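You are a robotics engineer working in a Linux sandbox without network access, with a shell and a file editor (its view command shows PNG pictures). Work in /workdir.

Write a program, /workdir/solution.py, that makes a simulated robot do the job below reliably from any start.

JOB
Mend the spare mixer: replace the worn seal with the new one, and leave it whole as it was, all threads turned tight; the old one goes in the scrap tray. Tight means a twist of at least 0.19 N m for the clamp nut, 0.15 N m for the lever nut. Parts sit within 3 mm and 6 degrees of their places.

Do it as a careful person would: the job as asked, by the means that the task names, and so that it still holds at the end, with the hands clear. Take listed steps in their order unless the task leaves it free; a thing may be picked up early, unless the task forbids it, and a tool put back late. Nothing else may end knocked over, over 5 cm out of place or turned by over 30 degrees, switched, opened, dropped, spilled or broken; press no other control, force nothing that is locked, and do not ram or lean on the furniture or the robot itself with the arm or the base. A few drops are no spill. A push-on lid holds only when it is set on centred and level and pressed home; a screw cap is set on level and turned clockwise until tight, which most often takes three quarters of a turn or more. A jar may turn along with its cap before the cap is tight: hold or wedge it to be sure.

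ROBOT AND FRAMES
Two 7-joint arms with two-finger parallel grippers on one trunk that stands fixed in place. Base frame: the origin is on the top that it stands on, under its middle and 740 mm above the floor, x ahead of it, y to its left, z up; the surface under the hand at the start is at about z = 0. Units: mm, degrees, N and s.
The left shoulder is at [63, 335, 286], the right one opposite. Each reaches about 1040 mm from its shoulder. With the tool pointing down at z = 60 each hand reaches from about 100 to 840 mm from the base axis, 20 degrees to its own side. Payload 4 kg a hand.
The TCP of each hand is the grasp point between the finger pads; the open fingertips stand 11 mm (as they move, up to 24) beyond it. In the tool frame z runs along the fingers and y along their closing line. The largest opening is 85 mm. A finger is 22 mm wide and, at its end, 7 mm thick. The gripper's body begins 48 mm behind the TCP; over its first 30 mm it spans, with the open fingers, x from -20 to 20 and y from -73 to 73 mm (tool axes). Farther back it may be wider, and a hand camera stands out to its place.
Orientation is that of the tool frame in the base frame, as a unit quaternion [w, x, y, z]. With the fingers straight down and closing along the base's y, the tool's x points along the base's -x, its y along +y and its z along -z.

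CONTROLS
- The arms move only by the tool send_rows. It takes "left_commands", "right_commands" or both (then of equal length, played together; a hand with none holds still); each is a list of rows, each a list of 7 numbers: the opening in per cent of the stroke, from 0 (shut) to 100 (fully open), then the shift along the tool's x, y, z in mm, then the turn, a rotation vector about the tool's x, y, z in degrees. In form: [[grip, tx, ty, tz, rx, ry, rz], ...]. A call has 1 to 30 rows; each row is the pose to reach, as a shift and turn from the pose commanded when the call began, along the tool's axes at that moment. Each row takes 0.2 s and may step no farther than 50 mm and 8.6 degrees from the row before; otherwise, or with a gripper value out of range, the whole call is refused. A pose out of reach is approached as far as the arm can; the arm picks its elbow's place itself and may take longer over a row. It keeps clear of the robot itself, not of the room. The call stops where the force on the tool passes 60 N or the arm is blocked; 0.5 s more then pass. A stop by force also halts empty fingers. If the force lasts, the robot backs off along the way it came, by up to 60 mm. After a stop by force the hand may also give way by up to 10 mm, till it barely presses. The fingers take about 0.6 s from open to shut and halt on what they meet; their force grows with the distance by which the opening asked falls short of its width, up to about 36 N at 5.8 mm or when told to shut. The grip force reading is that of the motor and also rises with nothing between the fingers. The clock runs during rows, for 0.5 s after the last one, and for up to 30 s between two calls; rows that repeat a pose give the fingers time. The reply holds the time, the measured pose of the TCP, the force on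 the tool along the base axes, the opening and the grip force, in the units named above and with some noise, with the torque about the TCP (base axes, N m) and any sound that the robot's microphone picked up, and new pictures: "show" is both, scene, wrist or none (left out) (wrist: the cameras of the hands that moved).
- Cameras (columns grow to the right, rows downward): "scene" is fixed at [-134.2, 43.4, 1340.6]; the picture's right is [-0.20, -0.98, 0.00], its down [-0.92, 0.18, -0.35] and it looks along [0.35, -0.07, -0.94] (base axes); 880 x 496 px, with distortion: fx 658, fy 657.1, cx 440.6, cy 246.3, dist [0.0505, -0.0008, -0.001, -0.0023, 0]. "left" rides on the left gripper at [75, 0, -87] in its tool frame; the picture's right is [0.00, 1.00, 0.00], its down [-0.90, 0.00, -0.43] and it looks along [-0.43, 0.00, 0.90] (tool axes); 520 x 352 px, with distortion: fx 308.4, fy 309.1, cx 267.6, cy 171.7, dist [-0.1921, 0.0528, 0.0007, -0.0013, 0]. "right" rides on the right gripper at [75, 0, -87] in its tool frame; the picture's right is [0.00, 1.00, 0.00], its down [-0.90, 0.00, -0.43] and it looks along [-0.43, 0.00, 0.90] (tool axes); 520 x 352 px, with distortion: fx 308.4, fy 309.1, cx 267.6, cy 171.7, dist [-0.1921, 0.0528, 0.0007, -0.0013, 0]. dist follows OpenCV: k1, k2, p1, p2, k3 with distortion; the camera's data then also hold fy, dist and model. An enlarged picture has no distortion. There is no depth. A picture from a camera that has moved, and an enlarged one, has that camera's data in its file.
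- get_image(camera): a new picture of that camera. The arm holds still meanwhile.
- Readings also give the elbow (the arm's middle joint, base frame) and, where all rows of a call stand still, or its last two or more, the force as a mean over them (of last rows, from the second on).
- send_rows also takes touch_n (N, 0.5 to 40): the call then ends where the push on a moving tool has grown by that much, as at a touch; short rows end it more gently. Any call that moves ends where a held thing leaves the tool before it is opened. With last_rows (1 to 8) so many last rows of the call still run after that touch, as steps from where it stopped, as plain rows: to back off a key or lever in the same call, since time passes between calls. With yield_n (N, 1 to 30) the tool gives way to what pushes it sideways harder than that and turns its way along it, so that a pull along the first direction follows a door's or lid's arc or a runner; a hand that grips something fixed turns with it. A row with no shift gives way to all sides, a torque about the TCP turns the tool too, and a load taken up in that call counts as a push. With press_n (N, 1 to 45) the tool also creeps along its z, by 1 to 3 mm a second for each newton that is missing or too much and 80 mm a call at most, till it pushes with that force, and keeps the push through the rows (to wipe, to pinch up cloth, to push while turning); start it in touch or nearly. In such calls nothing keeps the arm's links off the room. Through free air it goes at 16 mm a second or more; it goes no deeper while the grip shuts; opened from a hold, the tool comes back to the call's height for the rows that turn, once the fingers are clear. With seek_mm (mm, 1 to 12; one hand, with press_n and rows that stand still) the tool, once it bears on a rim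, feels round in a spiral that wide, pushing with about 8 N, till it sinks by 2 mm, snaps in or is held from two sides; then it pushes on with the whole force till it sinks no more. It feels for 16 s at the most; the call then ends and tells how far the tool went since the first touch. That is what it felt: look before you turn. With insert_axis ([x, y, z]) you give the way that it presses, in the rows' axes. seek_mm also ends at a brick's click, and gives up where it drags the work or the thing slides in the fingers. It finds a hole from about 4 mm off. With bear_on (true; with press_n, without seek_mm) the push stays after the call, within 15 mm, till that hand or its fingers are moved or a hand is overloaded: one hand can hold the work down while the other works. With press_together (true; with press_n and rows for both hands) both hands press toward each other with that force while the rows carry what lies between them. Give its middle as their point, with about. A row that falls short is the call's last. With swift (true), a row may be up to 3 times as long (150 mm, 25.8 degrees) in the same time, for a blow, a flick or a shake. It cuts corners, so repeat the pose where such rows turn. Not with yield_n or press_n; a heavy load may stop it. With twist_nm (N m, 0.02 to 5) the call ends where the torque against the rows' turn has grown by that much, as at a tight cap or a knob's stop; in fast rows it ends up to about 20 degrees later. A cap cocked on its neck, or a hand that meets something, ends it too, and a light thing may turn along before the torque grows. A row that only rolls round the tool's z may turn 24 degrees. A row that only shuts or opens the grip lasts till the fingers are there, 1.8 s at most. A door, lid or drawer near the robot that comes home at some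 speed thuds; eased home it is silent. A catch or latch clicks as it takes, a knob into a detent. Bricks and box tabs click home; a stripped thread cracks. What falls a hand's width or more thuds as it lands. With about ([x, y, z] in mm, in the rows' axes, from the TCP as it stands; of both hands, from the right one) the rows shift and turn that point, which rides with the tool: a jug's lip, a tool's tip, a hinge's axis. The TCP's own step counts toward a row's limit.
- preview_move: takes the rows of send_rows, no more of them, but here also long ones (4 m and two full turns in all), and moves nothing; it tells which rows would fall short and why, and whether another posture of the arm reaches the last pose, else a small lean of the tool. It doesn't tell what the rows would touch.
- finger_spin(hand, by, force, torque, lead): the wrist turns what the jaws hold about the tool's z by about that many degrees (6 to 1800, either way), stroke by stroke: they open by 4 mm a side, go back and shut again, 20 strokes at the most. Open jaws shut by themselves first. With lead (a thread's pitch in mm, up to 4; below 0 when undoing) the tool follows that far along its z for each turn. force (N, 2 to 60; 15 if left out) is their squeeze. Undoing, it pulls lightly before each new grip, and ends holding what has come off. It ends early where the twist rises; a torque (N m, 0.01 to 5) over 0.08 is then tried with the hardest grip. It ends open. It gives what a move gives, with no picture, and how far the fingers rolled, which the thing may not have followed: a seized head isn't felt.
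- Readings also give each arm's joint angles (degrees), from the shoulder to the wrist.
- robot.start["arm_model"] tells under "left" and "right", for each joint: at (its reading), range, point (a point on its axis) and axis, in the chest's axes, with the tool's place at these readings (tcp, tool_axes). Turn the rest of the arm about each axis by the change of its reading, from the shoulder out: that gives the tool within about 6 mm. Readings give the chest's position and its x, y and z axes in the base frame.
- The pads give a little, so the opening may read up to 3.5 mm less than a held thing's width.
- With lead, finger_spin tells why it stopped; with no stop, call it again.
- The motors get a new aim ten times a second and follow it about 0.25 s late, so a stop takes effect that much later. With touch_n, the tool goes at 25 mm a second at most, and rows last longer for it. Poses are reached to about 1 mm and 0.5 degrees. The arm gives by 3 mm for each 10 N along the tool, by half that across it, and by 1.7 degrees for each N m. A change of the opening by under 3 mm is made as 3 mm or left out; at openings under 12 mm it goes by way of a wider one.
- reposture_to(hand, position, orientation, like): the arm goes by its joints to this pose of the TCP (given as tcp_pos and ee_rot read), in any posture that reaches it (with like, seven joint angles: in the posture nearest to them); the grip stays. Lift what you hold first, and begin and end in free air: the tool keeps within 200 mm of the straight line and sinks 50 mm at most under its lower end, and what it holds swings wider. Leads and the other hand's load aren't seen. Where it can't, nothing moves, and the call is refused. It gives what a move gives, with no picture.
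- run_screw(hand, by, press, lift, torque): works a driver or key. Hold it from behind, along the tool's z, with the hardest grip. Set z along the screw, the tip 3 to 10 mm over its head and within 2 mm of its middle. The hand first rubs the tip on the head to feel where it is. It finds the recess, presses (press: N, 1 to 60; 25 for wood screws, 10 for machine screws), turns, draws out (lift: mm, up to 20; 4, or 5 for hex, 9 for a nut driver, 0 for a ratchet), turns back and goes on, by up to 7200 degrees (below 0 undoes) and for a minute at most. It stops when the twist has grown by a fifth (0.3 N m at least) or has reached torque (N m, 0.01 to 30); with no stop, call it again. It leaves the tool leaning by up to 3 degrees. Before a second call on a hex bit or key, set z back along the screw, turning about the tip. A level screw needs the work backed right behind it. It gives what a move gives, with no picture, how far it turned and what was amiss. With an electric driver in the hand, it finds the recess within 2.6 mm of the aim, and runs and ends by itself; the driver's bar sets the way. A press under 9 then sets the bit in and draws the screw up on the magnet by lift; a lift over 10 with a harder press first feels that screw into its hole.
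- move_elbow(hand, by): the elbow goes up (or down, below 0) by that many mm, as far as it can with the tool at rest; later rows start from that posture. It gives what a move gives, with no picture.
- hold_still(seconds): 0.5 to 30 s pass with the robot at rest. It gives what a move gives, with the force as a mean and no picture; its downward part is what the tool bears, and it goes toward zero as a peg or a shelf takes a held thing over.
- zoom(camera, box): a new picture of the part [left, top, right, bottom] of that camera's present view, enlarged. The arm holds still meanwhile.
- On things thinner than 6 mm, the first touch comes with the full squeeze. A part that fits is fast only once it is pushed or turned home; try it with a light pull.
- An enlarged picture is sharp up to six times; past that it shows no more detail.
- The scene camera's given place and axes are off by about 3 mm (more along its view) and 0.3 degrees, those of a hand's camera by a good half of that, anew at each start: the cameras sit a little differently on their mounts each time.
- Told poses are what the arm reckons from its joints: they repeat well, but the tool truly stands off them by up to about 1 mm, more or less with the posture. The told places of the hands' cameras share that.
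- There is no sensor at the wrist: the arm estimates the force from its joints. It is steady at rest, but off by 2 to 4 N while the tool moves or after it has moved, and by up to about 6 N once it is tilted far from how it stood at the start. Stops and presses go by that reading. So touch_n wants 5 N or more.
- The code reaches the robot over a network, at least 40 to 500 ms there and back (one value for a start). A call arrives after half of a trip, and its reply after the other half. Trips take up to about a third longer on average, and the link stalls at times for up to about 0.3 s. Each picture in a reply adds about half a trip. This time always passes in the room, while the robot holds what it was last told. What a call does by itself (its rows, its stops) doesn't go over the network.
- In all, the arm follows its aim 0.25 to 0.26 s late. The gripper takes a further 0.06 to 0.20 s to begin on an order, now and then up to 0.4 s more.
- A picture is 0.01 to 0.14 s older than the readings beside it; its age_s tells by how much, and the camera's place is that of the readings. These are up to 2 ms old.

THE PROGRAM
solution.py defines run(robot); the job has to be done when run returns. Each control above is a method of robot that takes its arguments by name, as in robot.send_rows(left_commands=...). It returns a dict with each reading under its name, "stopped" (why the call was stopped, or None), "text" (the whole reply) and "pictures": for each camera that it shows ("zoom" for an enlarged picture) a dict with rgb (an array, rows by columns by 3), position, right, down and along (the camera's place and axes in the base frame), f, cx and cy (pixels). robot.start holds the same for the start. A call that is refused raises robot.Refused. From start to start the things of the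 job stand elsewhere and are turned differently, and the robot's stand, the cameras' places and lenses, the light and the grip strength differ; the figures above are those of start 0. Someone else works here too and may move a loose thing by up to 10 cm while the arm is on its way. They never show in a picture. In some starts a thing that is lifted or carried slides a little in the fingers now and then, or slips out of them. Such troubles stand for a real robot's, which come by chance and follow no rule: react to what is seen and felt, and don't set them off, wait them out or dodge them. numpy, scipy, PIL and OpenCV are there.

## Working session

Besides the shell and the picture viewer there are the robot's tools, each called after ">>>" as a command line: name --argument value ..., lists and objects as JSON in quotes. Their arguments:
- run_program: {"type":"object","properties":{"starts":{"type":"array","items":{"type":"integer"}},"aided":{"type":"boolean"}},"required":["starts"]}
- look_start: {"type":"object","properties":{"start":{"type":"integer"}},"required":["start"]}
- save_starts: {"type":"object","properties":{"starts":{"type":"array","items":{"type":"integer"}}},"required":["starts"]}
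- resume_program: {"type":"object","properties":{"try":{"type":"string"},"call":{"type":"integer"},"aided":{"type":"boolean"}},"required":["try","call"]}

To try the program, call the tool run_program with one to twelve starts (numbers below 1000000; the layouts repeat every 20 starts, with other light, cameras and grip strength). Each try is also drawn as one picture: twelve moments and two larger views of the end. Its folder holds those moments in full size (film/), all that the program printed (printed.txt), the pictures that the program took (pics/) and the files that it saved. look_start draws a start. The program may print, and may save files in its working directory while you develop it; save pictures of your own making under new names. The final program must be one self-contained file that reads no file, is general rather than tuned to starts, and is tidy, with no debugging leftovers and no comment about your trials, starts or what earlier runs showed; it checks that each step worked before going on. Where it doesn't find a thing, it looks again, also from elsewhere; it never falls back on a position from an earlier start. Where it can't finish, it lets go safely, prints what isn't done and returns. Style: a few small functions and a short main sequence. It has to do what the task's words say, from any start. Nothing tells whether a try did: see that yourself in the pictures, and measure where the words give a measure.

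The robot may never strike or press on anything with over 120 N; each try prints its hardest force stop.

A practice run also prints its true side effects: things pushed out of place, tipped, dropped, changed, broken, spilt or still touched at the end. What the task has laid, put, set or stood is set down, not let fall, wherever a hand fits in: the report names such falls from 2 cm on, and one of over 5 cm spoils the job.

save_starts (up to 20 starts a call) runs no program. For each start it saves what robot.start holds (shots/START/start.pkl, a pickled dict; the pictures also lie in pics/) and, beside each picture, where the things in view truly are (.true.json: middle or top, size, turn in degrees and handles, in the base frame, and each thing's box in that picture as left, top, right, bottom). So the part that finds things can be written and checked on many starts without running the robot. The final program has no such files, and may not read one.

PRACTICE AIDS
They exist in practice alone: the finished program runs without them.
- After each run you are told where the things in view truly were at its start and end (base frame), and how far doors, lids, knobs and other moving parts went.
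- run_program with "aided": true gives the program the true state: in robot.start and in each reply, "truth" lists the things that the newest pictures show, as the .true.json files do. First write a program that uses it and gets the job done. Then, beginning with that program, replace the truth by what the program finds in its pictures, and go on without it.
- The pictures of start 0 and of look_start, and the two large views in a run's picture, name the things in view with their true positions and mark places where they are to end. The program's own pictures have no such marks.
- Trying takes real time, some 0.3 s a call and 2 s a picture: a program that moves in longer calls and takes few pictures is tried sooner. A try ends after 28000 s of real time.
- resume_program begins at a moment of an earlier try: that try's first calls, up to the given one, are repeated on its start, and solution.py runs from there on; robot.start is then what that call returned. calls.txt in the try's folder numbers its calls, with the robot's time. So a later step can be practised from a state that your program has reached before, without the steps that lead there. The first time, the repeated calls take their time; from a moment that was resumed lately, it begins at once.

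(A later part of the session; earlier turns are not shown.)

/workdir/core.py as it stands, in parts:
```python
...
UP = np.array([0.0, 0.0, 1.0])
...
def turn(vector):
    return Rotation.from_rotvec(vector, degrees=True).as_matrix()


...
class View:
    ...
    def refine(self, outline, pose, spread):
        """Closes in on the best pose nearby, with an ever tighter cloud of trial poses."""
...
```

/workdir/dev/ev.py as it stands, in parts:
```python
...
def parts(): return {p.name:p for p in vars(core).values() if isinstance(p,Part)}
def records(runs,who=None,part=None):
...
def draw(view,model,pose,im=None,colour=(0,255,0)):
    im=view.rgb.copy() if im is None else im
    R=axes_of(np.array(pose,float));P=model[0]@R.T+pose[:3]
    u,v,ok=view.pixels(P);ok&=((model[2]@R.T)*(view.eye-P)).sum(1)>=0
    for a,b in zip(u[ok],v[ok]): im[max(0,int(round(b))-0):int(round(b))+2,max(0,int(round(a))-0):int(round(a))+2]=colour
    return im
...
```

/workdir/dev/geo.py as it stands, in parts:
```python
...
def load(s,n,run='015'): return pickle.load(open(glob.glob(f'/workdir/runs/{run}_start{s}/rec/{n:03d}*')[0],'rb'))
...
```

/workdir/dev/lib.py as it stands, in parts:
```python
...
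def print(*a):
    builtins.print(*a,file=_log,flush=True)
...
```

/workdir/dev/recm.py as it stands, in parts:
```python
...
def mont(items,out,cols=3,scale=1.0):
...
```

```bash
cd /workdir && cat runs/018_start25/log.txt | cut -c1-210 | tail -120; cat runs/018_start25/printed.txt | tail; cat dev/recm.py
```

```text
[69] t=181.8 set_down l  p=[382.3, 138.5, 49.4] F=[2.0, 1.7, 0.9] Mz=-0.02 w=55.7 gf=0.1 j=[57, 37, 37, 120, -40, 35, 9] 
== take_off cover t=181.8
[70] t=185.3 travel l  p=[377.5, -119.2, 211.7] F=[1.1, 1.5, 0.4] Mz=-0.08 w=85.1 gf=0.1 j=[72, 39, 33, 72, -21, 74, 16] 
[71] t=186.5 inspect l  p=[377.1, -119.1, 217.4] F=[1.5, 0.3, -0.3] Mz=0.01 w=85.1 gf=0.0 j=[72, 38, 33, 72, -20, 74, 16] 
   >> 1.71 times; it has an f, cx and cy of its own
  FIND 72 inspect cover [0.67] [ 377.3 -119.1   75.7  179.4    0.     0. ] err=[-1.7  0.9 -0.3] 0.0 tilt=0.0 0.1s
[73] t=188.3 take_off l  p=[377.0, -119.1, 217.1] F=[1.5, 0.3, -0.2] Mz=0.03 w=69.1 gf=0.0 j=[72, 38, 33, 72, -20, 74, 16] 
[74] t=190.5 take_off l  p=[377.5, -118.4, 135.8] F=[1.2, 0.5, 1.3] Mz=0.12 w=69.1 gf=0.2 j=[71, 43, 31, 79, -23, 63, 18] 
[75] t=192.2 close_on l  p=[377.1, -119.0, 136.1] F=[1.6, 2.5, 1.1] Mz=0.08 w=54.7 gf=33.9 j=[72, 43, 31, 79, -23, 63, 18] 
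   >> heard: pop
[76] t=195.7 take_off l  p=[377.1, -119.1, 252.0] F=[1.3, 0.9, -0.6] Mz=0.0 w=54.7 gf=33.4 j=[72, 37, 33, 68, -20, 80, 15] 
== park cover t=195.7
[77] t=198.8 travel l  p=[149.2, -8.5, 251.7] F=[1.8, 1.9, -0.6] Mz=0.05 w=54.7 gf=33.5 j=[122, 12, 57, 108, -11, 65, -59] 
[78] t=200.5 set_down l  p=[149.7, -7.9, 100.2] F=[0.7, 0.4, 0.9] Mz=-0.01 w=54.7 gf=33.9 j=[108, 29, 45, 122, -32, 40, -40] 
   >> 1.56 times; it has an f, cx and cy of its own
  FIND 79 measure_hold cover [0.69, 0.69, 0.69] [   0.3    0.5  -59.6 -125.3   -0.1   -0.2] err=[-2.   0.5  0.6] 0.0 tilt=0.0 0.2s
[80] t=202.6 set_down l  p=[149.3, -8.7, 67.3] F=[2.0, 1.3, 0.3] Mz=-0.02 w=54.7 gf=33.5 j=[103, 33, 40, 123, -37, 36, -35] 
[81] t=204.1 set_down l {'touch_n': 6} p=[148.8, -9.1, 60.2] F=[0.8, 0.7, 1.7] Mz=0.1 w=54.7 gf=33.3 j=[102, 34, 38, 124, -38, 34, -34] STOP stopped in row 4 (left hand): the force on the tool changed by as muc
[82] t=205.5 release l  p=[149.1, -9.3, 60.1] F=[-0.2, 1.1, 1.3] Mz=0.11 w=68.8 gf=0.0 j=[103, 34, 39, 124, -38, 34, -35] 
[83] t=206.9 set_down l  p=[148.9, -9.3, 100.3] F=[0.9, 0.2, 0.1] Mz=-0.1 w=68.8 gf=0.1 j=[107, 29, 44, 122, -31, 40, -41] 
== take_off clamp nut t=206.9
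[84] t=210.3 travel l  p=[378.5, -118.5, 209.2] F=[0.4, 0.2, 0.0] Mz=0.11 w=85.1 gf=0.0 j=[71, 39, 32, 73, -21, 73, 16] 
[85] t=211.4 inspect l  p=[377.7, -118.8, 217.8] F=[0.8, -0.2, -0.3] Mz=0.17 w=85.1 gf=0.1 j=[71, 38, 32, 72, -20, 74, 15] 
   >> 2.23 times; it has an f, cx and cy of its own
  FIND 86 inspect clamp nut [0.66, 0.66, 0.65] [ 376.8 -118.3   75.1  180.2    0.     0. ] err=[-2.2  1.7 -2.9] 0.2 tilt=0.0 0.1s
[87] t=213.9 take_off l  p=[377.7, -119.2, 218.0] F=[0.1, 0.2, -0.1] Mz=0.02 w=58.4 gf=0.1 j=[44, 38, -19, 70, 12, 73, 56] 
[88] t=216.1 take_off l  p=[378.5, -119.7, 137.7] F=[1.1, 0.6, -1.3] Mz=-0.08 w=58.4 gf=0.1 j=[44, 43, -18, 77, 14, 61, 54] 
[89] t=220.0 unscrew l  p=[378.5, -120.4, 138.5] F=[3.5, -2.2, 0.1] Mz=-0.02 w=43.2 gf=34.4 j=[85, 53, 64, 80, -49, 75, -79] 
[90] t=223.7 unscrew l  p=[378.7, -119.6, 138.2] F=[1.1, 0.5, -0.6] Mz=0.01 w=58.4 gf=0.0 j=[24, 59, -68, 77, 55, 78, 27] 
[91] t=227.2 unscrew l  p=[378.5, -121.0, 139.1] F=[2.4, -0.5, 1.0] Mz=0.02 w=43.2 gf=33.9 j=[85, 53, 64, 80, -48, 75, -80] 
[92] t=230.7 unscrew l  p=[378.3, -119.2, 138.9] F=[1.8, 0.9, 1.2] Mz=0.01 w=58.4 gf=0.1 j=[24, 59, -68, 77, 55, 78, 27] 
[93] t=234.2 unscrew l  p=[378.5, -120.7, 139.6] F=[3.4, -0.2, 0.3] Mz=-0.02 w=43.2 gf=33.7 j=[85, 53, 64, 80, -48, 75, -79] 
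[94] t=237.7 unscrew l  p=[378.7, -119.4, 140.2] F=[0.6, 0.9, -0.4] Mz=-0.11 w=58.4 gf=0.0 j=[24, 59, -69, 77, 55, 78, 27] 
[95] t=241.2 unscrew l  p=[378.5, -120.4, 140.7] F=[3.0, 0.1, 0.8] Mz=-0.05 w=43.2 gf=33.5 j=[85, 53, 64, 80, -48, 75, -80] 
[96] t=244.8 unscrew l  p=[379.3, -119.2, 141.0] F=[0.7, 1.3, 0.3] Mz=0.03 w=58.4 gf=0.1 j=[24, 59, -68, 77, 55, 78, 28] 
[97] t=248.5 unscrew l  p=[378.7, -120.1, 141.4] F=[2.6, -0.5, -0.2] Mz=-0.06 w=43.2 gf=33.9 j=[85, 53, 64, 80, -48, 75, -80] 
[98] t=252.0 unscrew l  p=[379.1, -119.3, 141.2] F=[1.1, 1.0, -0.1] Mz=0.06 w=58.4 gf=0.2 j=[24, 59, -69, 77, 55, 78, 28] 
[99] t=256.2 unscrew l  p=[378.2, -120.3, 142.5] F=[1.3, -2.8, -0.7] Mz=0.03 w=43.2 gf=33.4 j=[85, 53, 64, 80, -48, 75, -79] 
[100] t=259.6 unscrew l  p=[380.0, -118.5, 142.8] F=[1.7, 1.7, 0.5] Mz=0.04 w=58.4 gf=0.1 j=[23, 59, -68, 76, 54, 79, 28] 
[101] t=263.1 unscrew l  p=[378.1, -120.6, 142.4] F=[1.3, -1.1, 0.2] Mz=0.0 w=43.2 gf=33.2 j=[85, 53, 64, 79, -48, 76, -80] 
[102] t=264.2 unscrew l {'touch_n': 7} p=[379.0, -118.6, 149.1] F=[1.3, 0.5, -2.2] Mz=-0.05 w=43.2 gf=34.0 j=[85, 53, 64, 79, -48, 77, -80] 
[103] t=265.2 close_on l  p=[379.0, -118.5, 149.2] F=[1.3, 0.5, -2.2] Mz=-0.05 w=43.2 gf=33.4 j=[85, 53, 64, 79, -48, 77, -80] 
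[104] t=268.7 take_off l  p=[378.3, -119.0, 250.7] F=[1.0, 0.0, -2.6] Mz=-0.05 w=43.2 gf=34.5 j=[85, 47, 67, 68, -42, 89, -85] 
== park clamp nut t=268.7
[105] t=272.8 travel l  p=[449.9, 190.7, 250.0] F=[1.2, 0.7, -2.2] Mz=0.04 w=43.2 gf=33.4 j=[35, 17, 21, 97, -7, 66, -11] 
[106] t=274.6 set_down l  p=[450.4, 189.8, 98.0] F=[1.0, 0.4, -0.4] Mz=0.04 w=43.2 gf=33.8 j=[32, 30, 18, 110, -14, 40, -4] 
   >> 1.96 times; it has an f, cx and cy of its own
  FIND 107 measure_hold clamp nut [0.85, 0.83, 0.66] [ -0.4   1.1 -59.7 -60.3  -0.7  -0.8] err=[-0.8 -0.2  0.3] -0.9 tilt=1.0 0.2s
[108] t=276.6 set_down l  p=[451.4, 188.5, 67.8] F=[0.7, 1.0, -2.3] Mz=-0.14 w=43.2 gf=34.2 j=[32, 35, 17, 110, -15, 37, -4] 
[109] t=278.2 set_down l {'touch_n': 6} p=[450.9, 188.4, 59.7] F=[2.0, 0.3, -2.4] Mz=0.22 w=43.2 gf=33.8 j=[32, 35, 17, 110, -16, 36, -4] STOP stopped in row 4 (left hand): the force on the tool changed by as m
[110] t=279.6 release l  p=[451.0, 188.5, 59.8] F=[1.1, 1.3, 1.2] Mz=0.15 w=57.6 gf=0.0 j=[31, 35, 16, 112, -16, 34, -3] 
[111] t=281.0 set_down l  p=[451.1, 188.7, 93.8] F=[0.2, -0.1, 0.2] Mz=0.15 w=57.6 gf=0.1 j=[32, 31, 18, 110, -14, 40, -5] 
== take_off cartridge t=281.0
[112] t=284.9 travel l  p=[377.6, -119.9, 211.0] F=[1.4, 1.0, 0.6] Mz=-0.02 w=85.1 gf=0.1 j=[56, 36, 4, 72, -2, 71, 2] 
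[113] t=286.1 inspect l  p=[377.4, -119.5, 216.8] F=[1.7, -0.1, -0.2] Mz=-0.08 w=85.1 gf=0.1 j=[56, 36, 4, 71, -2, 71, 2] 
  FIND 114 inspect cartridge [0.67, 0.67, 0.66] [ 378.  -118.9   95.3  185.1    0.     0. ] err=[-1.   0.1  1.8] 2.1 tilt=0.0 0.4s
[115] t=288.4 take_off l  p=[377.4, -119.4, 216.6] F=[1.8, -0.2, -0.2] Mz=-0.08 w=49.3 gf=0.1 j=[56, 36, 4, 71, -2, 71, 2] 
[116] t=290.6 take_off l  p=[377.7, -119.8, 133.3] F=[0.3, 1.1, 1.3] Mz=0.05 w=49.3 gf=0.2 j=[56, 41, 3, 78, -2, 59, 2] 
[117] t=292.3 close_on l  p=[377.9, -119.4, 133.7] F=[1.2, 0.2, -0.2] Mz=-0.07 w=34.7 gf=33.7 j=[56, 41, 3, 78, -2, 59, 2] 
[118] t=294.6 take_off l  p=[377.8, -119.8, 156.4] F=[2.3, 0.4, -0.9] Mz=0.06 w=34.7 gf=34.0 j=[56, 39, 3, 77, -2, 62, 2] 
== park cartridge t=294.6
[119] t=297.9 travel l  p=[530.0, 190.1, 156.0] F=[1.1, 0.2, -0.8] Mz=-0.01 w=34.7 gf=33.7 j=[28, 33, 18, 91, -12, 57, -5] 
[120] t=299.4 set_down l  p=[530.1, 189.6, 79.7] F=[1.2, 0.4, -0.7] Mz=0.0 w=34.7 gf=33.7 j=[27, 40, 17, 95, -15, 46, -2] 
   >> 1.11 times; it has an f, cx and cy of its own
  FIND 121 measure_hold cartridge [0.66, 0.66, 0.66] [  -1.2    0.9  -40.2 -121.1    0.4    0.1] err=[-1.2  0.4 -0. ] 2.2 tilt=1.0 0.4s
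[122] t=301.8 set_down l  p=[531.0, 188.9, 47.8] F=[2.1, 0.6, -1.6] Mz=-0.14 w=34.7 gf=33.8 j=[26, 43, 15, 97, -17, 42, 0] 
[123] t=303.4 set_down l {'touch_n': 6} p=[531.7, 189.1, 40.8] F=[0.6, 0.6, 0.9] Mz=0.03 w=34.7 gf=33.3 j=[25, 43, 15, 97, -17, 41, 0] STOP stopped in row 4 (left hand): the force on the tool changed by as much
[124] t=304.9 release l  p=[532.0, 189.4, 40.8] F=[0.9, -0.6, -0.1] Mz=-0.02 w=48.8 gf=0.1 j=[26, 44, 16, 96, -16, 41, -1] 
[125] t=306.6 set_down l  p=[531.4, 188.9, 113.4] F=[2.0, 0.1, -1.8] Mz=0.04 w=48.8 gf=0.1 j=[28, 37, 18, 93, -13, 51, -4] 
== take_off worn seal t=306.6
[126] t=310.5 travel l  p=[379.6, -121.0, 137.0] F=[1.9, 1.3, -0.2] Mz=-0.02 w=84.8 gf=0.0 j=[56, 41, 3, 77, -2, 60, 2] 
[127] t=311.7 inspect l  p=[379.4, -120.8, 141.2] F=[0.4, 0.6, -0.9] Mz=0.0 w=84.8 gf=0.0 j=[56, 41, 3, 77, -2, 61, 2] 
   >> 2.25 times; it has an f, cx and cy of its own
  FIND 128 inspect worn seal [0.82, 0.81, 0.81] [ 378.2 -119.1   87.3  182.     0.     0. ] err=[-0.8 -0.1  0.8] 0.0 tilt=0.0 0.3s
[129] t=313.9 take_off l  p=[379.3, -120.8, 140.8] F=[0.4, 0.6, -0.9] Mz=-0.01 w=48.8 gf=0.0 j=[56, 41, 3, 77, -2, 61, 2] 
[130] t=315.2 take_off l  p=[379.4, -120.6, 109.6] F=[1.0, 0.5, 1.1] Mz=0.08 w=48.8 gf=0.0 j=[56, 43, 3, 79, -2, 57, 2] 
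[131] t=317.2 close_on l  p=[379.1, -120.7, 109.6] F=[-0.4, 0.5, 0.8] Mz=0.08 w=33.3 gf=33.8 j=[56, 43, 3, 79, -2, 57, 2] 
[132] t=319.8 take_off l  p=[379.2, -120.8, 139.8] F=[1.7, 0.5, -0.3] Mz=0.01 w=33.3 gf=34.0 j=[56, 41, 3, 77, -2, 61, 2] 
== scrap t=319.8
[133] t=322.1 travel l  p=[497.7, 41.8, 140.2] F=[1.3, -0.4, -0.5] Mz=0.15 w=33.3 gf=34.0 j=[39, 37, 9, 84, -6, 58, 6] 
  FIND 134 locate scrap tray [0.59, 0.58, 0.56] [465.   69.3   0.   60.2   0.    0. ] err=[-1.   1.3  0. ] -89.8 tilt=0.0 0.3s
[135] t=324.2 travel l  p=[465.9, 68.5, 140.1] F=[2.0, 0.5, 0.9] Mz=0.03 w=33.3 gf=33.5 j=[39, 33, 10, 93, -7, 53, 3] 
[136] t=325.6 set_down l  p=[466.0, 69.4, 68.2] F=[0.7, 0.9, 0.6] Mz=-0.12 w=33.3 gf=33.7 j=[38, 39, 9, 97, -8, 43, 4] 
   >> 2.49 times; it has an f, cx and cy of its own
  FIND 137 measure_hold worn seal [0.81, 0.81, 0.81] [  -4.9    0.2  -25.7 -122.8    0.1    1.9] err=[-3.2  1.1 -2. ] -0.6 tilt=0.0 0.4s
[138] t=327.9 set_down l  p=[469.3, 67.5, 37.5] F=[2.0, 1.6, 0.6] Mz=0.06 w=33.3 gf=33.8 j=[38, 42, 8, 100, -9, 36, 4] 
[139] t=329.6 set_down l {'touch_n': 6} p=[469.0, 67.5, 28.1] F=[2.5, 1.6, 0.9] Mz=-0.02 w=33.3 gf=34.7 j=[38, 43, 8, 100, -9, 34, 5] STOP stopped in row 4 (left hand): the force on the tool changed by as much 
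[140] t=331.1 release l  p=[469.1, 67.2, 28.4] F=[1.3, 0.9, -0.3] Mz=-0.02 w=48.8 gf=0.0 j=[37, 44, 7, 98, -9, 38, 5] 
[141] t=332.1 set_down l  p=[469.5, 67.4, 41.3] F=[1.3, 0.3, 0.1] Mz=-0.12 w=48.8 gf=0.0 j=[37, 43, 8, 97, -8, 39, 5] 
== pick new seal t=332.1
[142] t=334.9 travel l  p=[346.2, 11.4, 127.2] F=[1.2, -0.6, -0.5] Mz=0.07 w=84.8 gf=0.0 j=[49, 28, 3, 105, -2, 46, 3] 
  FIND 143 locate new seal [0.82, 0.82, 0.82] [327.5  37.3  18.   36.8   0.    0. ] err=[-1.5  0.3 -0.5] -0.2 tilt=0.0 0.8s
[144] t=337.4 travel l  p=[328.1, 37.0, 126.9] F=[1.4, 0.1, 0.8] Mz=-0.06 w=84.8 gf=0.1 j=[48, 25, 1, 111, -1, 43, 7] 
[145] t=338.5 pick l  p=[328.6, 36.4, 72.4] F=[1.6, 0.7, 0.4] Mz=0.01 w=84.8 gf=0.1 j=[48, 32, 1, 114, -1, 34, 7] 
   >> 2.24 times; it has an f, cx and cy of its own
  FIND 146 pick new seal [0.87, 0.87, 0.86] [327.4  37.7  18.   37.    0.    0. ] err=[-1.6  0.7 -0.5] 0.0 tilt=0.0 0.3s
[147] t=341.2 pick l  p=[327.7, 37.0, 42.6] F=[0.4, -0.4, 1.0] Mz=0.12 w=48.8 gf=0.1 j=[47, 35, 0, 115, -1, 29, 7] 
[148] t=342.9 close_on l  p=[327.8, 37.0, 43.0] F=[0.2, -0.5, 1.5] Mz=0.11 w=33.6 gf=34.3 j=[47, 35, 0, 115, -1, 29, 7] 
[149] t=345.0 pick l  p=[328.2, 37.3, 72.4] F=[0.0, 0.5, -0.6] Mz=0.04 w=33.6 gf=33.8 j=[48, 31, 2, 114, -2, 34, 8] 
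== put_on new seal t=345.0
[150] t=347.6 travel l  p=[378.4, -120.0, 139.9] F=[1.1, 0.7, 0.0] Mz=0.02 w=33.6 gf=34.0 j=[49, 41, -8, 77, 5, 60, 32] 
  FIND 151 measure_hold new seal [0.8, 0.8, 0.79] [ -2.4  -0.7 -26.9  89.8  -1.5   2. ] err=[-1.5  3.2 -2.5] -0.8 tilt=2.0 0.4s
[152] t=349.4 put_on l  p=[378.6, -121.6, 132.7] F=[1.5, 0.8, 0.7] Mz=0.02 w=33.6 gf=33.8 j=[51, 40, -6, 81, 4, 55, 32] 
[153] t=351.2 put_on l {'touch_n': 7} p=[378.4, -121.6, 123.7] F=[-0.1, 1.2, 0.4] Mz=0.0 w=33.6 gf=33.8 j=[51, 41, -6, 81, 4, 54, 32] STOP stopped in row 4 (left hand): the force on the tool changed by as much 
[154] t=352.6 put_on l {'touch_n': 10} p=[378.5, -121.9, 123.6] F=[0.5, 0.3, 1.5] Mz=-0.05 w=33.6 gf=33.7 j=[51, 41, -6, 81, 4, 54, 32] STOP stopped in row 3 (left hand): the force on the tool changed by as muc
[155] t=354.1 put_on l {'touch_n': 14} p=[378.5, -121.9, 123.6] F=[0.7, 0.1, 0.9] Mz=0.02 w=33.6 gf=33.9 j=[50, 41, -6, 81, 4, 54, 32] STOP stopped in row 4 (left hand): the force on the tool changed by as much
FAILED Traceback (most recent call last):
  File "solution.py", line 739, in run
    try: _run(r)
         ~~~~^^^
  File "solution.py", line 677, in run
    job.put_on(part)
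    ~~~~~~~~~~^^^^^^
  File "solution.py", line 730, in g
    r = f(self, *a, **k)
  File "solution.py", line 636, in put_on
    raise Trouble(f"the {part.name} does not go on")
<run_path>.Trouble: the new seal does not go on

END 354.1 {'lever nut': array([231. ,  -1. ,   0.5, 359. ,   0. ]), 'lever': array([381.5, 138.8,   0. , 178. ,   0. ]), 'cover': array([152.,  -9.,   0., 235.,   0.]), 'clamp nut': array([452., 189.,   0., 300
FAILED <run_path>.Trouble: the new seal does not go on
import sys,pickle,glob,numpy as np
from PIL import Image,ImageDraw
def mont(items,out,cols=3,scale=1.0):
    ims=[Image.fromarray(a) for a,_ in items]
    w=int(max(i.width for i in ims)*scale);h=int(max(i.height for i in ims)*scale)
    rows=(len(ims)+cols-1)//cols
    W=Image.new('RGB',(w*cols,h*rows))
    for k,(i,(_,t)) in enumerate(zip(ims,items)):
        i=i.resize((int(i.width*scale),int(i.height*scale)),Image.LANCZOS)
        ImageDraw.Draw(i).text((3,3),t,fill=(255,255,0))
        W.paste(i,(w*(k%cols),h*(k//cols)))
    W.save(out)
if __name__=='__main__':
    fs=sys.argv[4:]
    mont([(pickle.load(open(f,'rb'))['pic']['rgb'],f.split('/')[-1][:-4]) for f in fs],sys.argv[1],int(sys.argv[2]),float(sys.argv[3]))
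```

```bash
cd /workdir && cat > dev/e1.py <<'E'
from ev import *
P=parts()
for k in records('018,017',['measure_hold'],['new seal','worn seal']):
    p=P[k['part']]
    print(k['id'],k['part'],'true',k['t'],'fit',k['fits'][0][1],round(k['fits'][0][0],2))
E
cd dev && python3 e1.py; cd ..; for s in 21 25 28 30; do grep -B1 -A3 "measure_hold new seal" runs/018_start$s/log.txt | cut -c1-170; done; python3 -c "
import json;d=json.load(open('shots/0/pics/000_scene.true.json'));print(json.dumps(d)[:3000])"
```

```text
018:21/135 worn seal true [  -2.3   -0.2  -23.4 -121.7    0.     0. ] fit [  -6.4   -0.9  -25.  -121.6   -0.2    2.3] 0.81
018:21/159 new seal true [ -0.6   0.2 -24.4 134.8   0.    0. ] fit [ -3.9   0.  -29.  -44.7  -4.4   1.2] 0.78
018:25/137 worn seal true [  -1.6    0.8  -23.7 -122.2    0.     0. ] fit [  -4.9    0.2  -25.7 -122.8    0.1    1.9] 0.81
018:25/151 new seal true [  0.8   0.8 -24.4 -89.4   0.    0. ] fit [ -2.4  -0.7 -26.9  89.8  -1.5   2. ] 0.8
018:28/135 worn seal true [   0.5    0.1  -24.4 -101.2    0.     0. ] fit [  -2.2    0.4  -27.6 -101.     1.1    2.9] 0.75
018:28/149 new seal true [ -1.8  -0.5 -24.6 163.3   0.    0. ] fit [ -3.9  -0.2 -28.6 -16.8   0.4   2. ] 0.7
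018:30/142 worn seal true [   0.8    0.   -24.6 -116.6    0.     0. ] fit [   0.5    1.2  -24.5 -116.9    1.4    0.5] 0.86
018:30/156 new seal true [  1.2  -0.9 -23.6 -88.7   0.    0. ] fit [ -2.9   0.9 -26.   92.    2.4   2.9] 0.81
   >> 2.45 times; it has an f, cx and cy of its own
  FIND 159 measure_hold new seal [0.78, 0.78, 0.78] [ -3.9   0.  -29.  -44.7  -4.4   1.2] err=[-2.2 -2.4 -4.6] 0.5 tilt=3.0 0.4s
[160] t=338.7 put_on r  p=[284.0, -18.8, 134.4] F=[0.6, -0.4, -0.2] Mz=0.18 w=33.4 gf=33.8 j=[34, 24, -20, 114, 6, 40, -14] 
[161] t=340.2 put_on r {'touch_n': 7} p=[284.4, -18.8, 123.7] F=[-0.3, -1.3, 0.6] Mz=0.27 w=33.4 gf=33.9 j=[35, 25, -20, 115, 7, 38, -15] STOP stopped in row 5 (right han
[162] t=341.4 put_on r {'touch_n': 10} p=[284.4, -18.6, 123.4] F=[0.3, -1.8, 1.9] Mz=0.25 w=33.4 gf=33.8 j=[35, 25, -20, 115, 7, 38, -15] STOP stopped in row 3 (right han
[150] t=347.6 travel l  p=[378.4, -120.0, 139.9] F=[1.1, 0.7, 0.0] Mz=0.02 w=33.6 gf=34.0 j=[49, 41, -8, 77, 5, 60, 32] 
  FIND 151 measure_hold new seal [0.8, 0.8, 0.79] [ -2.4  -0.7 -26.9  89.8  -1.5   2. ] err=[-1.5  3.2 -2.5] -0.8 tilt=2.0 0.4s
[152] t=349.4 put_on l  p=[378.6, -121.6, 132.7] F=[1.5, 0.8, 0.7] Mz=0.02 w=33.6 gf=33.8 j=[51, 40, -6, 81, 4, 55, 32] 
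[153] t=351.2 put_on l {'touch_n': 7} p=[378.4, -121.6, 123.7] F=[-0.1, 1.2, 0.4] Mz=0.0 w=33.6 gf=33.8 j=[51, 41, -6, 81, 4, 54, 32] STOP stopped in row 4 (left hand): t
[154] t=352.6 put_on l {'touch_n': 10} p=[378.5, -121.9, 123.6] F=[0.5, 0.3, 1.5] Mz=-0.05 w=33.6 gf=33.7 j=[51, 41, -6, 81, 4, 54, 32] STOP stopped in row 3 (left hand):
[148] t=367.9 travel l  p=[231.6, -120.1, 140.1] F=[0.5, 0.5, 0.8] Mz=0.07 w=33.2 gf=39.1 j=[74, 33, 9, 93, -6, 53, -79] 
  FIND 149 measure_hold new seal [0.7, 0.69, 0.69] [ -3.9  -0.2 -28.6 -16.8   0.4   2. ] err=[-2.1 -0.3 -4. ] -0.1 tilt=1.0 0.4s
[150] t=370.0 put_on l  p=[233.3, -118.7, 133.4] F=[-0.7, 0.2, 1.4] Mz=0.19 w=33.2 gf=39.6 j=[76, 33, 10, 95, -4, 51, -82] 
[151] t=371.8 put_on l {'touch_n': 7} p=[233.6, -119.3, 124.1] F=[-1.3, 0.8, 1.7] Mz=0.18 w=33.2 gf=39.6 j=[76, 34, 10, 95, -5, 50, -82] STOP stopped in row 5 (left hand)
[152] t=373.3 put_on l {'touch_n': 10} p=[233.7, -119.1, 124.1] F=[-1.5, 1.2, 1.2] Mz=0.04 w=33.2 gf=39.6 j=[76, 34, 10, 95, -5, 49, -82] STOP stopped in row 3 (left hand
[155] t=324.1 travel l  p=[380.9, -218.8, 140.1] F=[0.2, -0.4, -1.0] Mz=0.12 w=33.6 gf=30.9 j=[62, 52, 6, 54, -4, 73, 34] 
  FIND 156 measure_hold new seal [0.81, 0.8, 0.78] [ -2.9   0.9 -26.   92.    2.4   2.9] err=[ 2.   4.1 -2.4] 0.7 tilt=2.0 0.3s
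[157] t=325.4 put_on l  p=[379.4, -220.5, 132.9] F=[-1.1, 0.7, 0.7] Mz=0.0 w=33.6 gf=30.8 j=[59, 51, 3, 57, -7, 69, 36] 
[158] t=327.0 put_on l {'touch_n': 7} p=[380.7, -220.5, 122.8] F=[-0.5, 0.3, 0.0] Mz=0.14 w=33.6 gf=30.9 j=[59, 52, 3, 58, -6, 68, 36] STOP stopped in row 5 (left hand): 
[159] t=328.3 put_on l {'touch_n': 10} p=[380.7, -220.5, 122.8] F=[-0.8, 0.7, 0.0] Mz=0.02 w=33.6 gf=30.6 j=[59, 52, 3, 58, -6, 68, 36] STOP stopped in row 4 (left hand):
{"time_s": 0.0, "things": [{"name": "new seal", "centre": [215.0, 46.0, 22.0], "size": [35.0, 35.0, 7.0], "yaw": -119.0, "tilt": 0, "foot_top_z": [18.0, 25.0], "box": [397, 308, 414, 324]}, {"name": "mixer lever", "centre": [246.0, -120.0, 162.0], "size": [42.0, 109.0, 30.0], "yaw": -90.0, "tilt": 0, "foot_top_z": [147.0, 177.0], "box": [469, 238, 497, 291]}, {"name": "chrome cover", "centre": [279.0, -120.0, 111.0], "size": [55.0, 55.0, 70.0], "yaw": -90.0, "tilt": 0, "foot_top_z": [76.0, 146.0], "box": [465, 240, 495, 277]}, {"name": "lever nut", "centre": [279.0, -120.0, 174.0], "size": [25.0, 25.0, 15.0], "yaw": -90.0, "tilt": 0, "foot_top_z": [167.0, 182.0], "box": [475, 239, 488, 254]}, {"name": "scrap tray", "top": [349.0, 111.0, 4.0], "size": [124.0, 89.0], "yaw": -105.0}, {"name": "spare mixer leaflet", "centre": [538.0, -109.0, 133.0], "size": [420.0, 193.0, 265.0], "yaw": -91.0, "tilt": 0, "foot_top_z": [0.0, 265.0], "box": [335, 66, 549, 223]}, {"name": "glass lid", "centre": [309.0, -290.0, 7.0], "size": [57.0, 57.0, 14.0], "yaw": -90.0, "tilt": 0, "foot_top_z": [0.0, 14.0], "box": [537, 233, 564, 259]}, {"name": "yellow plum jar", "centre": [289.0, -380.0, 35.0], "size": [58.0, 58.0, 69.0], "yaw": -90.0, "tilt": 0, "foot_top_z": [0.0, 69.0], "box": [581, 225, 613, 258]}, {"name": "glass lid", "centre":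 [379.0, -380.0, 7.0], "size": [57.0, 57.0, 14.0], "yaw": -90.0, "tilt": 0, "foot_top_z": [0.0, 14.0], "box": [568, 197, 596, 222]}, {"name": "glass lid", "centre": [219.0, -295.0, 7.0], "size": [57.0, 57.0, 14.0], "yaw": -90.0, "tilt": 0, "foot_top_z": [0.0, 14.0], "box": [550, 271, 578, 298]}, {"name": "cherry jar", "centre": [199.0, -385.0, 35.0], "size": [58.0, 58.0, 69.0], "yaw": -90.0, "tilt": 0, "foot_top_z": [0.0, 69.0], "box": [595, 264, 629, 297]}, {"name": "yellow plum jar", "centre": [284.0, -470.0, 35.0], "size": [58.0, 58.0, 69.0], "yaw": -90.0, "tilt": 0, "foot_top_z": [0.0, 69.0], "box": [621, 219, 655, 253]}, {"name": "glass lid", "centre": [374.0, -475.0, 7.0], "size": [57.0, 57.0, 14.0], "yaw": -90.0, "tilt": 0, "foot_top_z": [0.0, 14.0], "box": [610, 190, 638, 216]}, {"name": "scrap tray", "centre": [349.0, 111.0, 13.0], "size": [130.0, 95.0, 26.0], "yaw": -105.0, "tilt": 0, "foot_top_z": [0.0, 26.0], "box": [331, 239, 396, 286]}]}
```

```bash
cd /workdir/dev && cat > e2.py <<'E'
from ev import *
from scipy.optimize import minimize
P=parts()
items=[]
def squashed(o,yaw,sx,sy):
    R=turn(yaw*UP); S=R.T@np.diag([sx,sy,1])@R
    o=o.copy(); o[0]=o[0]@S.T; o[1]=o[1]@S.T; return o
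for k in records('018',['measure_hold'],['new seal','worn seal']):
    p=P[k['part']];v=k['view'];pose=k['fits'][0][1].copy()
    best=[]
    for sy in (1,.98,.96,.94,.92):
      for sx in (1,1.02,1.04):
        o=squashed(p.outline,pose[3],sx,sy)
        g=np.r_[k['t'][:3],pose[3],0,0]
        s,q=v.refine(o,g,[1.5,1,1.5,2,2,0.2])
        best.append((s,sx,sy,q))
    best.sort(key=lambda b:-b[0])
    print(k['id'],k['part'],k['t'][:3])
    for b in best[:4]: print('    ',round(b[0],2),b[1],b[2],b[3],b[3][:3]-k['t'][:3])
    b=best[0]
    items.append((draw(v,squashed(p.outline,pose[3],b[1],b[2]),b[3]),k['id']))
mont(items,'/tmp/m.png',3,1)
E
python3 e2.py
```

```text
018:21/135 worn seal [ -2.3  -0.2 -23.4]
     0.86 1 0.96 [  -4.2   -0.9  -22.4 -121.8   -0.3    0. ] [-1.9 -0.7  1. ]
     0.86 1.02 0.98 [  -5.8   -0.9  -24.4 -121.8   -0.4    0.1] [-3.4 -0.7 -1.1]
     0.86 1.04 1 [  -7.2   -0.9  -26.3 -121.6   -0.4    0.2] [-4.8 -0.7 -2.9]
     0.86 1.04 0.98 [  -6.1   -0.9  -24.9 -121.9   -0.1   -0.3] [-3.8 -0.7 -1.5]
018:21/159 new seal [ -0.6   0.2 -24.4]
     0.83 1 0.96 [ -1.5   0.  -25.9 -44.5  -3.8  -0.7] [-0.8 -0.2 -1.5]
     0.82 1.02 0.98 [ -2.9   0.  -27.9 -44.5  -4.   -0.8] [-2.3 -0.2 -3.5]
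     0.82 1 0.98 [ -2.5  -0.  -27.2 -44.5  -4.4   0.1] [-1.9 -0.3 -2.8]
     0.82 1.02 0.96 [ -2.1  -0.  -26.8 -43.8  -4.   -1.4] [-1.5 -0.3 -2.4]
018:25/137 worn seal [ -1.6   0.8 -23.7]
     0.84 1.04 1 [  -5.6    0.1  -26.8 -122.9   -0.    -0. ] [-3.9 -0.7 -3.1]
     0.84 1.02 0.98 [  -4.1    0.1  -24.7 -123.    -0.2    0.2] [-2.5 -0.7 -1. ]
     0.84 1 0.96 [  -2.7    0.1  -22.7 -123.    -0.2    0.1] [-1.1 -0.7  1. ]
     0.83 1 0.98 [  -3.9    0.2  -24.3 -123.1    0.2    0.7] [-2.2 -0.6 -0.6]
018:25/151 new seal [  0.8   0.8 -24.4]
     0.85 1 0.96 [ -0.4  -0.8 -24.   90.   -1.6   0.3] [-1.2 -1.5  0.4]
     0.85 1 0.94 [  0.6  -0.7 -22.7  89.9  -1.3  -0.3] [-0.2 -1.5  1.7]
     0.85 1.02 0.96 [ -0.8  -0.7 -24.8  89.9  -1.2  -0.3] [-1.7 -1.5 -0.4]
     0.85 1.04 0.98 [ -2.1  -0.8 -26.7  90.1  -1.5  -0.7] [-2.9 -1.6 -2.3]
018:28/135 worn seal [  0.5   0.1 -24.4]
     0.78 1.02 0.98 [  -1.5    0.4  -26.8 -100.9    0.5    0.6] [-2.   0.3 -2.4]
     0.78 1 0.96 [  -0.2    0.4  -25.  -101.3    0.     1. ] [-0.7  0.3 -0.6]
     0.78 1.04 1 [  -2.8    0.4  -28.6 -101.2    0.9    0.4] [-3.3  0.3 -4.2]
     0.77 1.04 0.98 [  -2.     0.3  -27.6 -101.1    0.1   -0.1] [-2.5  0.3 -3.2]
018:28/149 new seal [ -1.8  -0.5 -24.6]
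     0.75 1 0.96 [ -1.5  -0.1 -25.5 -16.5   0.9  -0.2] [ 0.3  0.4 -0.9]
     0.75 1 0.94 [ -0.3  -0.1 -24.  -16.6   0.9  -1.4] [1.5 0.4 0.6]
     0.75 1.02 0.98 [ -3.1  -0.1 -27.7 -16.5   0.9  -0.2] [-1.3  0.3 -3.1]
     0.74 1.04 1 [ -4.6  -0.2 -29.8 -16.6   1.   -0.1] [-2.8  0.3 -5.2]
018:30/142 worn seal [  0.8   0.  -24.6]
     0.86 1 1 [   0.6    1.2  -24.4 -116.9    1.6    0.1] [-0.2  1.2  0.2]
     0.85 1.02 1 [  -0.2    1.2  -25.5 -117.3    1.5   -0.2] [-0.9  1.2 -0.9]
     0.84 1 0.98 [   1.1    1.2  -23.7 -117.3    1.5    0.1] [0.3 1.2 0.9]
     0.81 1.02 0.98 [   1.2    1.2  -23.7 -117.3    1.7   -1.5] [0.4 1.2 0.9]
018:30/156 new seal [  1.2  -0.9 -23.6]
     0.86 1.02 0.96 [ -1.6   0.9 -24.3  91.6   2.3   0.3] [-2.8  1.9 -0.7]
     0.86 1 0.96 [ -0.8   1.  -23.2  92.    2.9   0.6] [-2.1  2.   0.4]
     0.85 1 0.94 [  0.1   1.  -21.9  91.7   2.8   0.2] [-1.2  1.9  1.7]
     0.85 1.04 0.98 [ -2.7   1.  -25.9  91.8   2.9  -0.2] [-4.   2.  -2.3]
```

View /tmp/m.png

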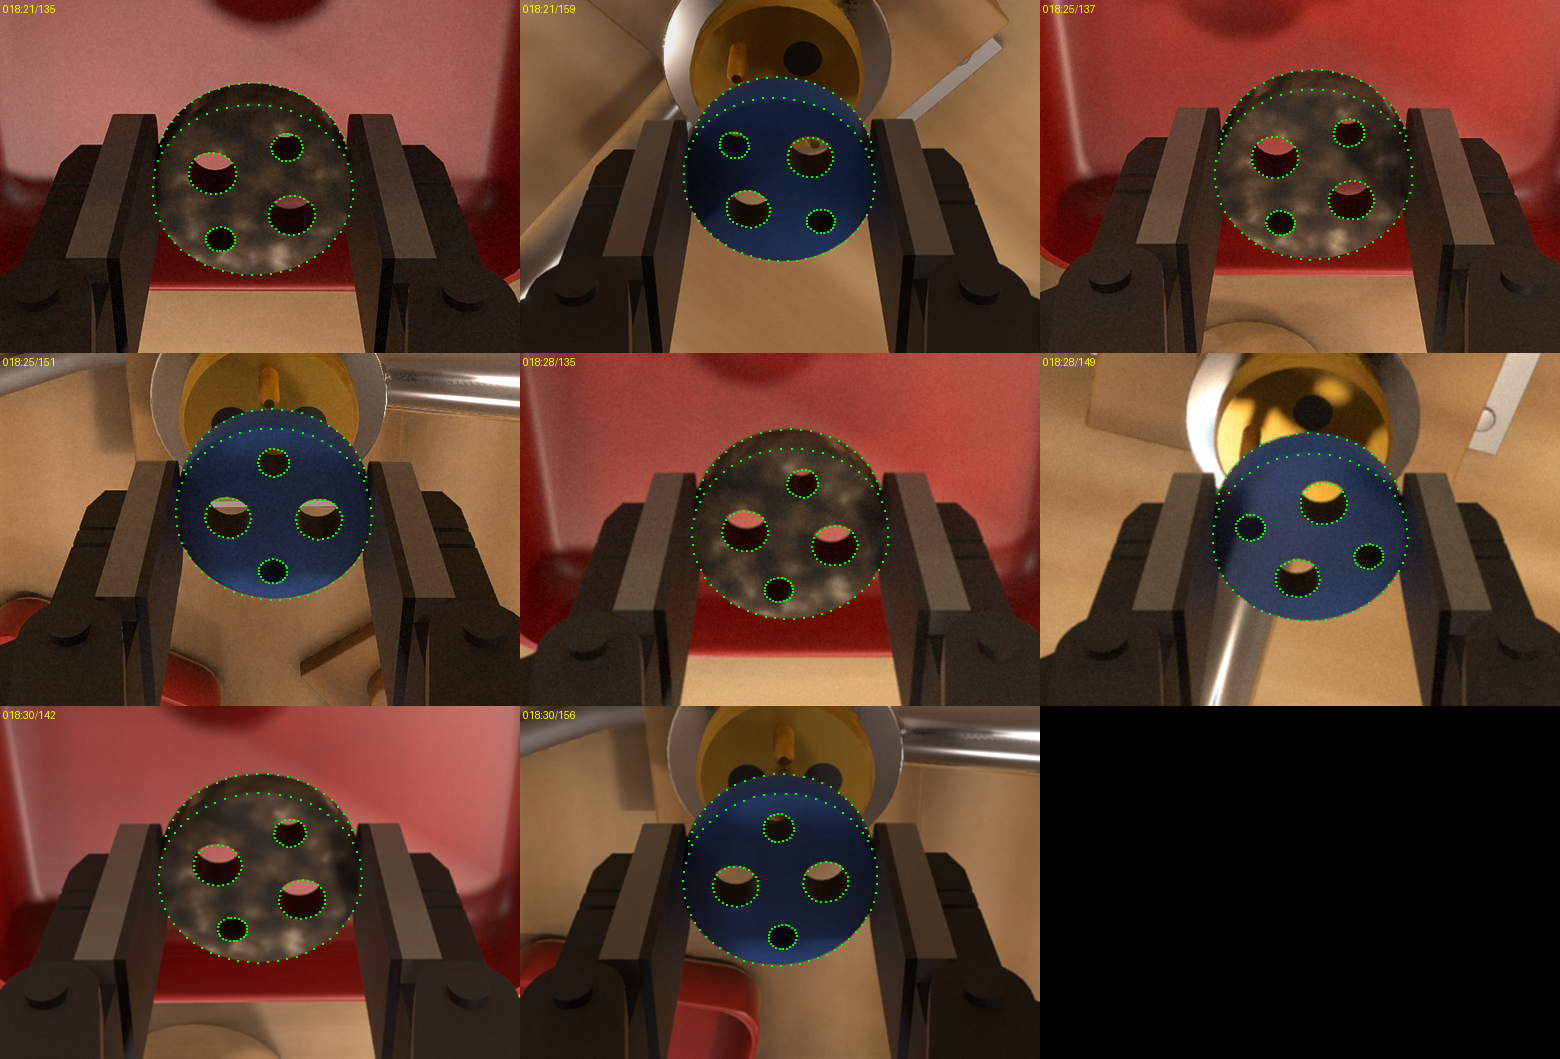

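```bash
cd /workdir/dev && cat > e3.py <<'E'
from ev import *
P=parts();items=[]
for k in records('018',['inspect','measure_hold'],['lever']):
    p=P[k['part']];v=k['view'];s,pose=k['fits'][0]
    print(k['id'],k['who'],k['t'],pose,round(s,2))
    items.append((draw(v,p.outline,pose),k['id']+k['who']))
mont(items[:9],'/tmp/m.png',3,1)
E
python3 e3.py
```

```text
018:21/019 inspect [279.5 -20.  147.  180.    0.    0. ] [278.8 -21.9 150.9 179.8   0.    0. ] 0.64
018:21/056 inspect [278.5 -20.2 146.  183.    0.    0. ] [274.7 -17.2 142.3 184.7   0.    0. ] 0.67
018:21/063 measure_hold [ -0.2   0.4 -26.6 178.1   0.    0. ] [ -0.   -0.8 -23.2 179.5  -0.2  -5.3] 0.62
018:25/019 inspect [ 379.5 -120.   147.   180.     0.     0. ] [ 378.6 -120.9  150.   179.4    0.     0. ] 0.66
018:25/056 inspect [ 378.5 -119.2  146.   183.     0.     0. ] [ 373.9 -114.2  140.2  184.9    0.     0. ] 0.7
018:25/063 measure_hold [  0.1   0.7 -25.7 177.7   0.    0. ] [   1.1    0.7  -22.2 -183.6   -0.4   -6.2] 0.62
018:28/019 inspect [ 229.5 -120.   147.   180.     0.     0. ] [ 228.4 -115.8  141.7 -179.8    0.     0. ] 0.53
018:28/056 inspect [ 228.5 -121.2  146.   183.     0.     0. ] [ 229.3 -120.4  147.9 -175.5    0.     0. ] 0.63
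018:28/063 measure_hold [ -3.2   0.3 -25.7 179.7   0.    0. ] [   0.1    0.4  -22.7 -180.3   -0.7   -6. ] 0.6
018:30/026 inspect [ 379.5 -220.   147.   180.     0.     0. ] [ 381.2 -220.2  150.4  179.9    0.     0. ] 0.59
018:30/063 inspect [ 378.5 -219.8  146.   182.     0.     0. ] [ 377.5 -214.2  141.2  183.6    0.     0. ] 0.64
018:30/070 measure_hold [ -2.    0.  -26.3 178.2   0.    0. ] [   0.7    0.7  -23.4 -180.2   -0.2   -4.1] 0.65
```

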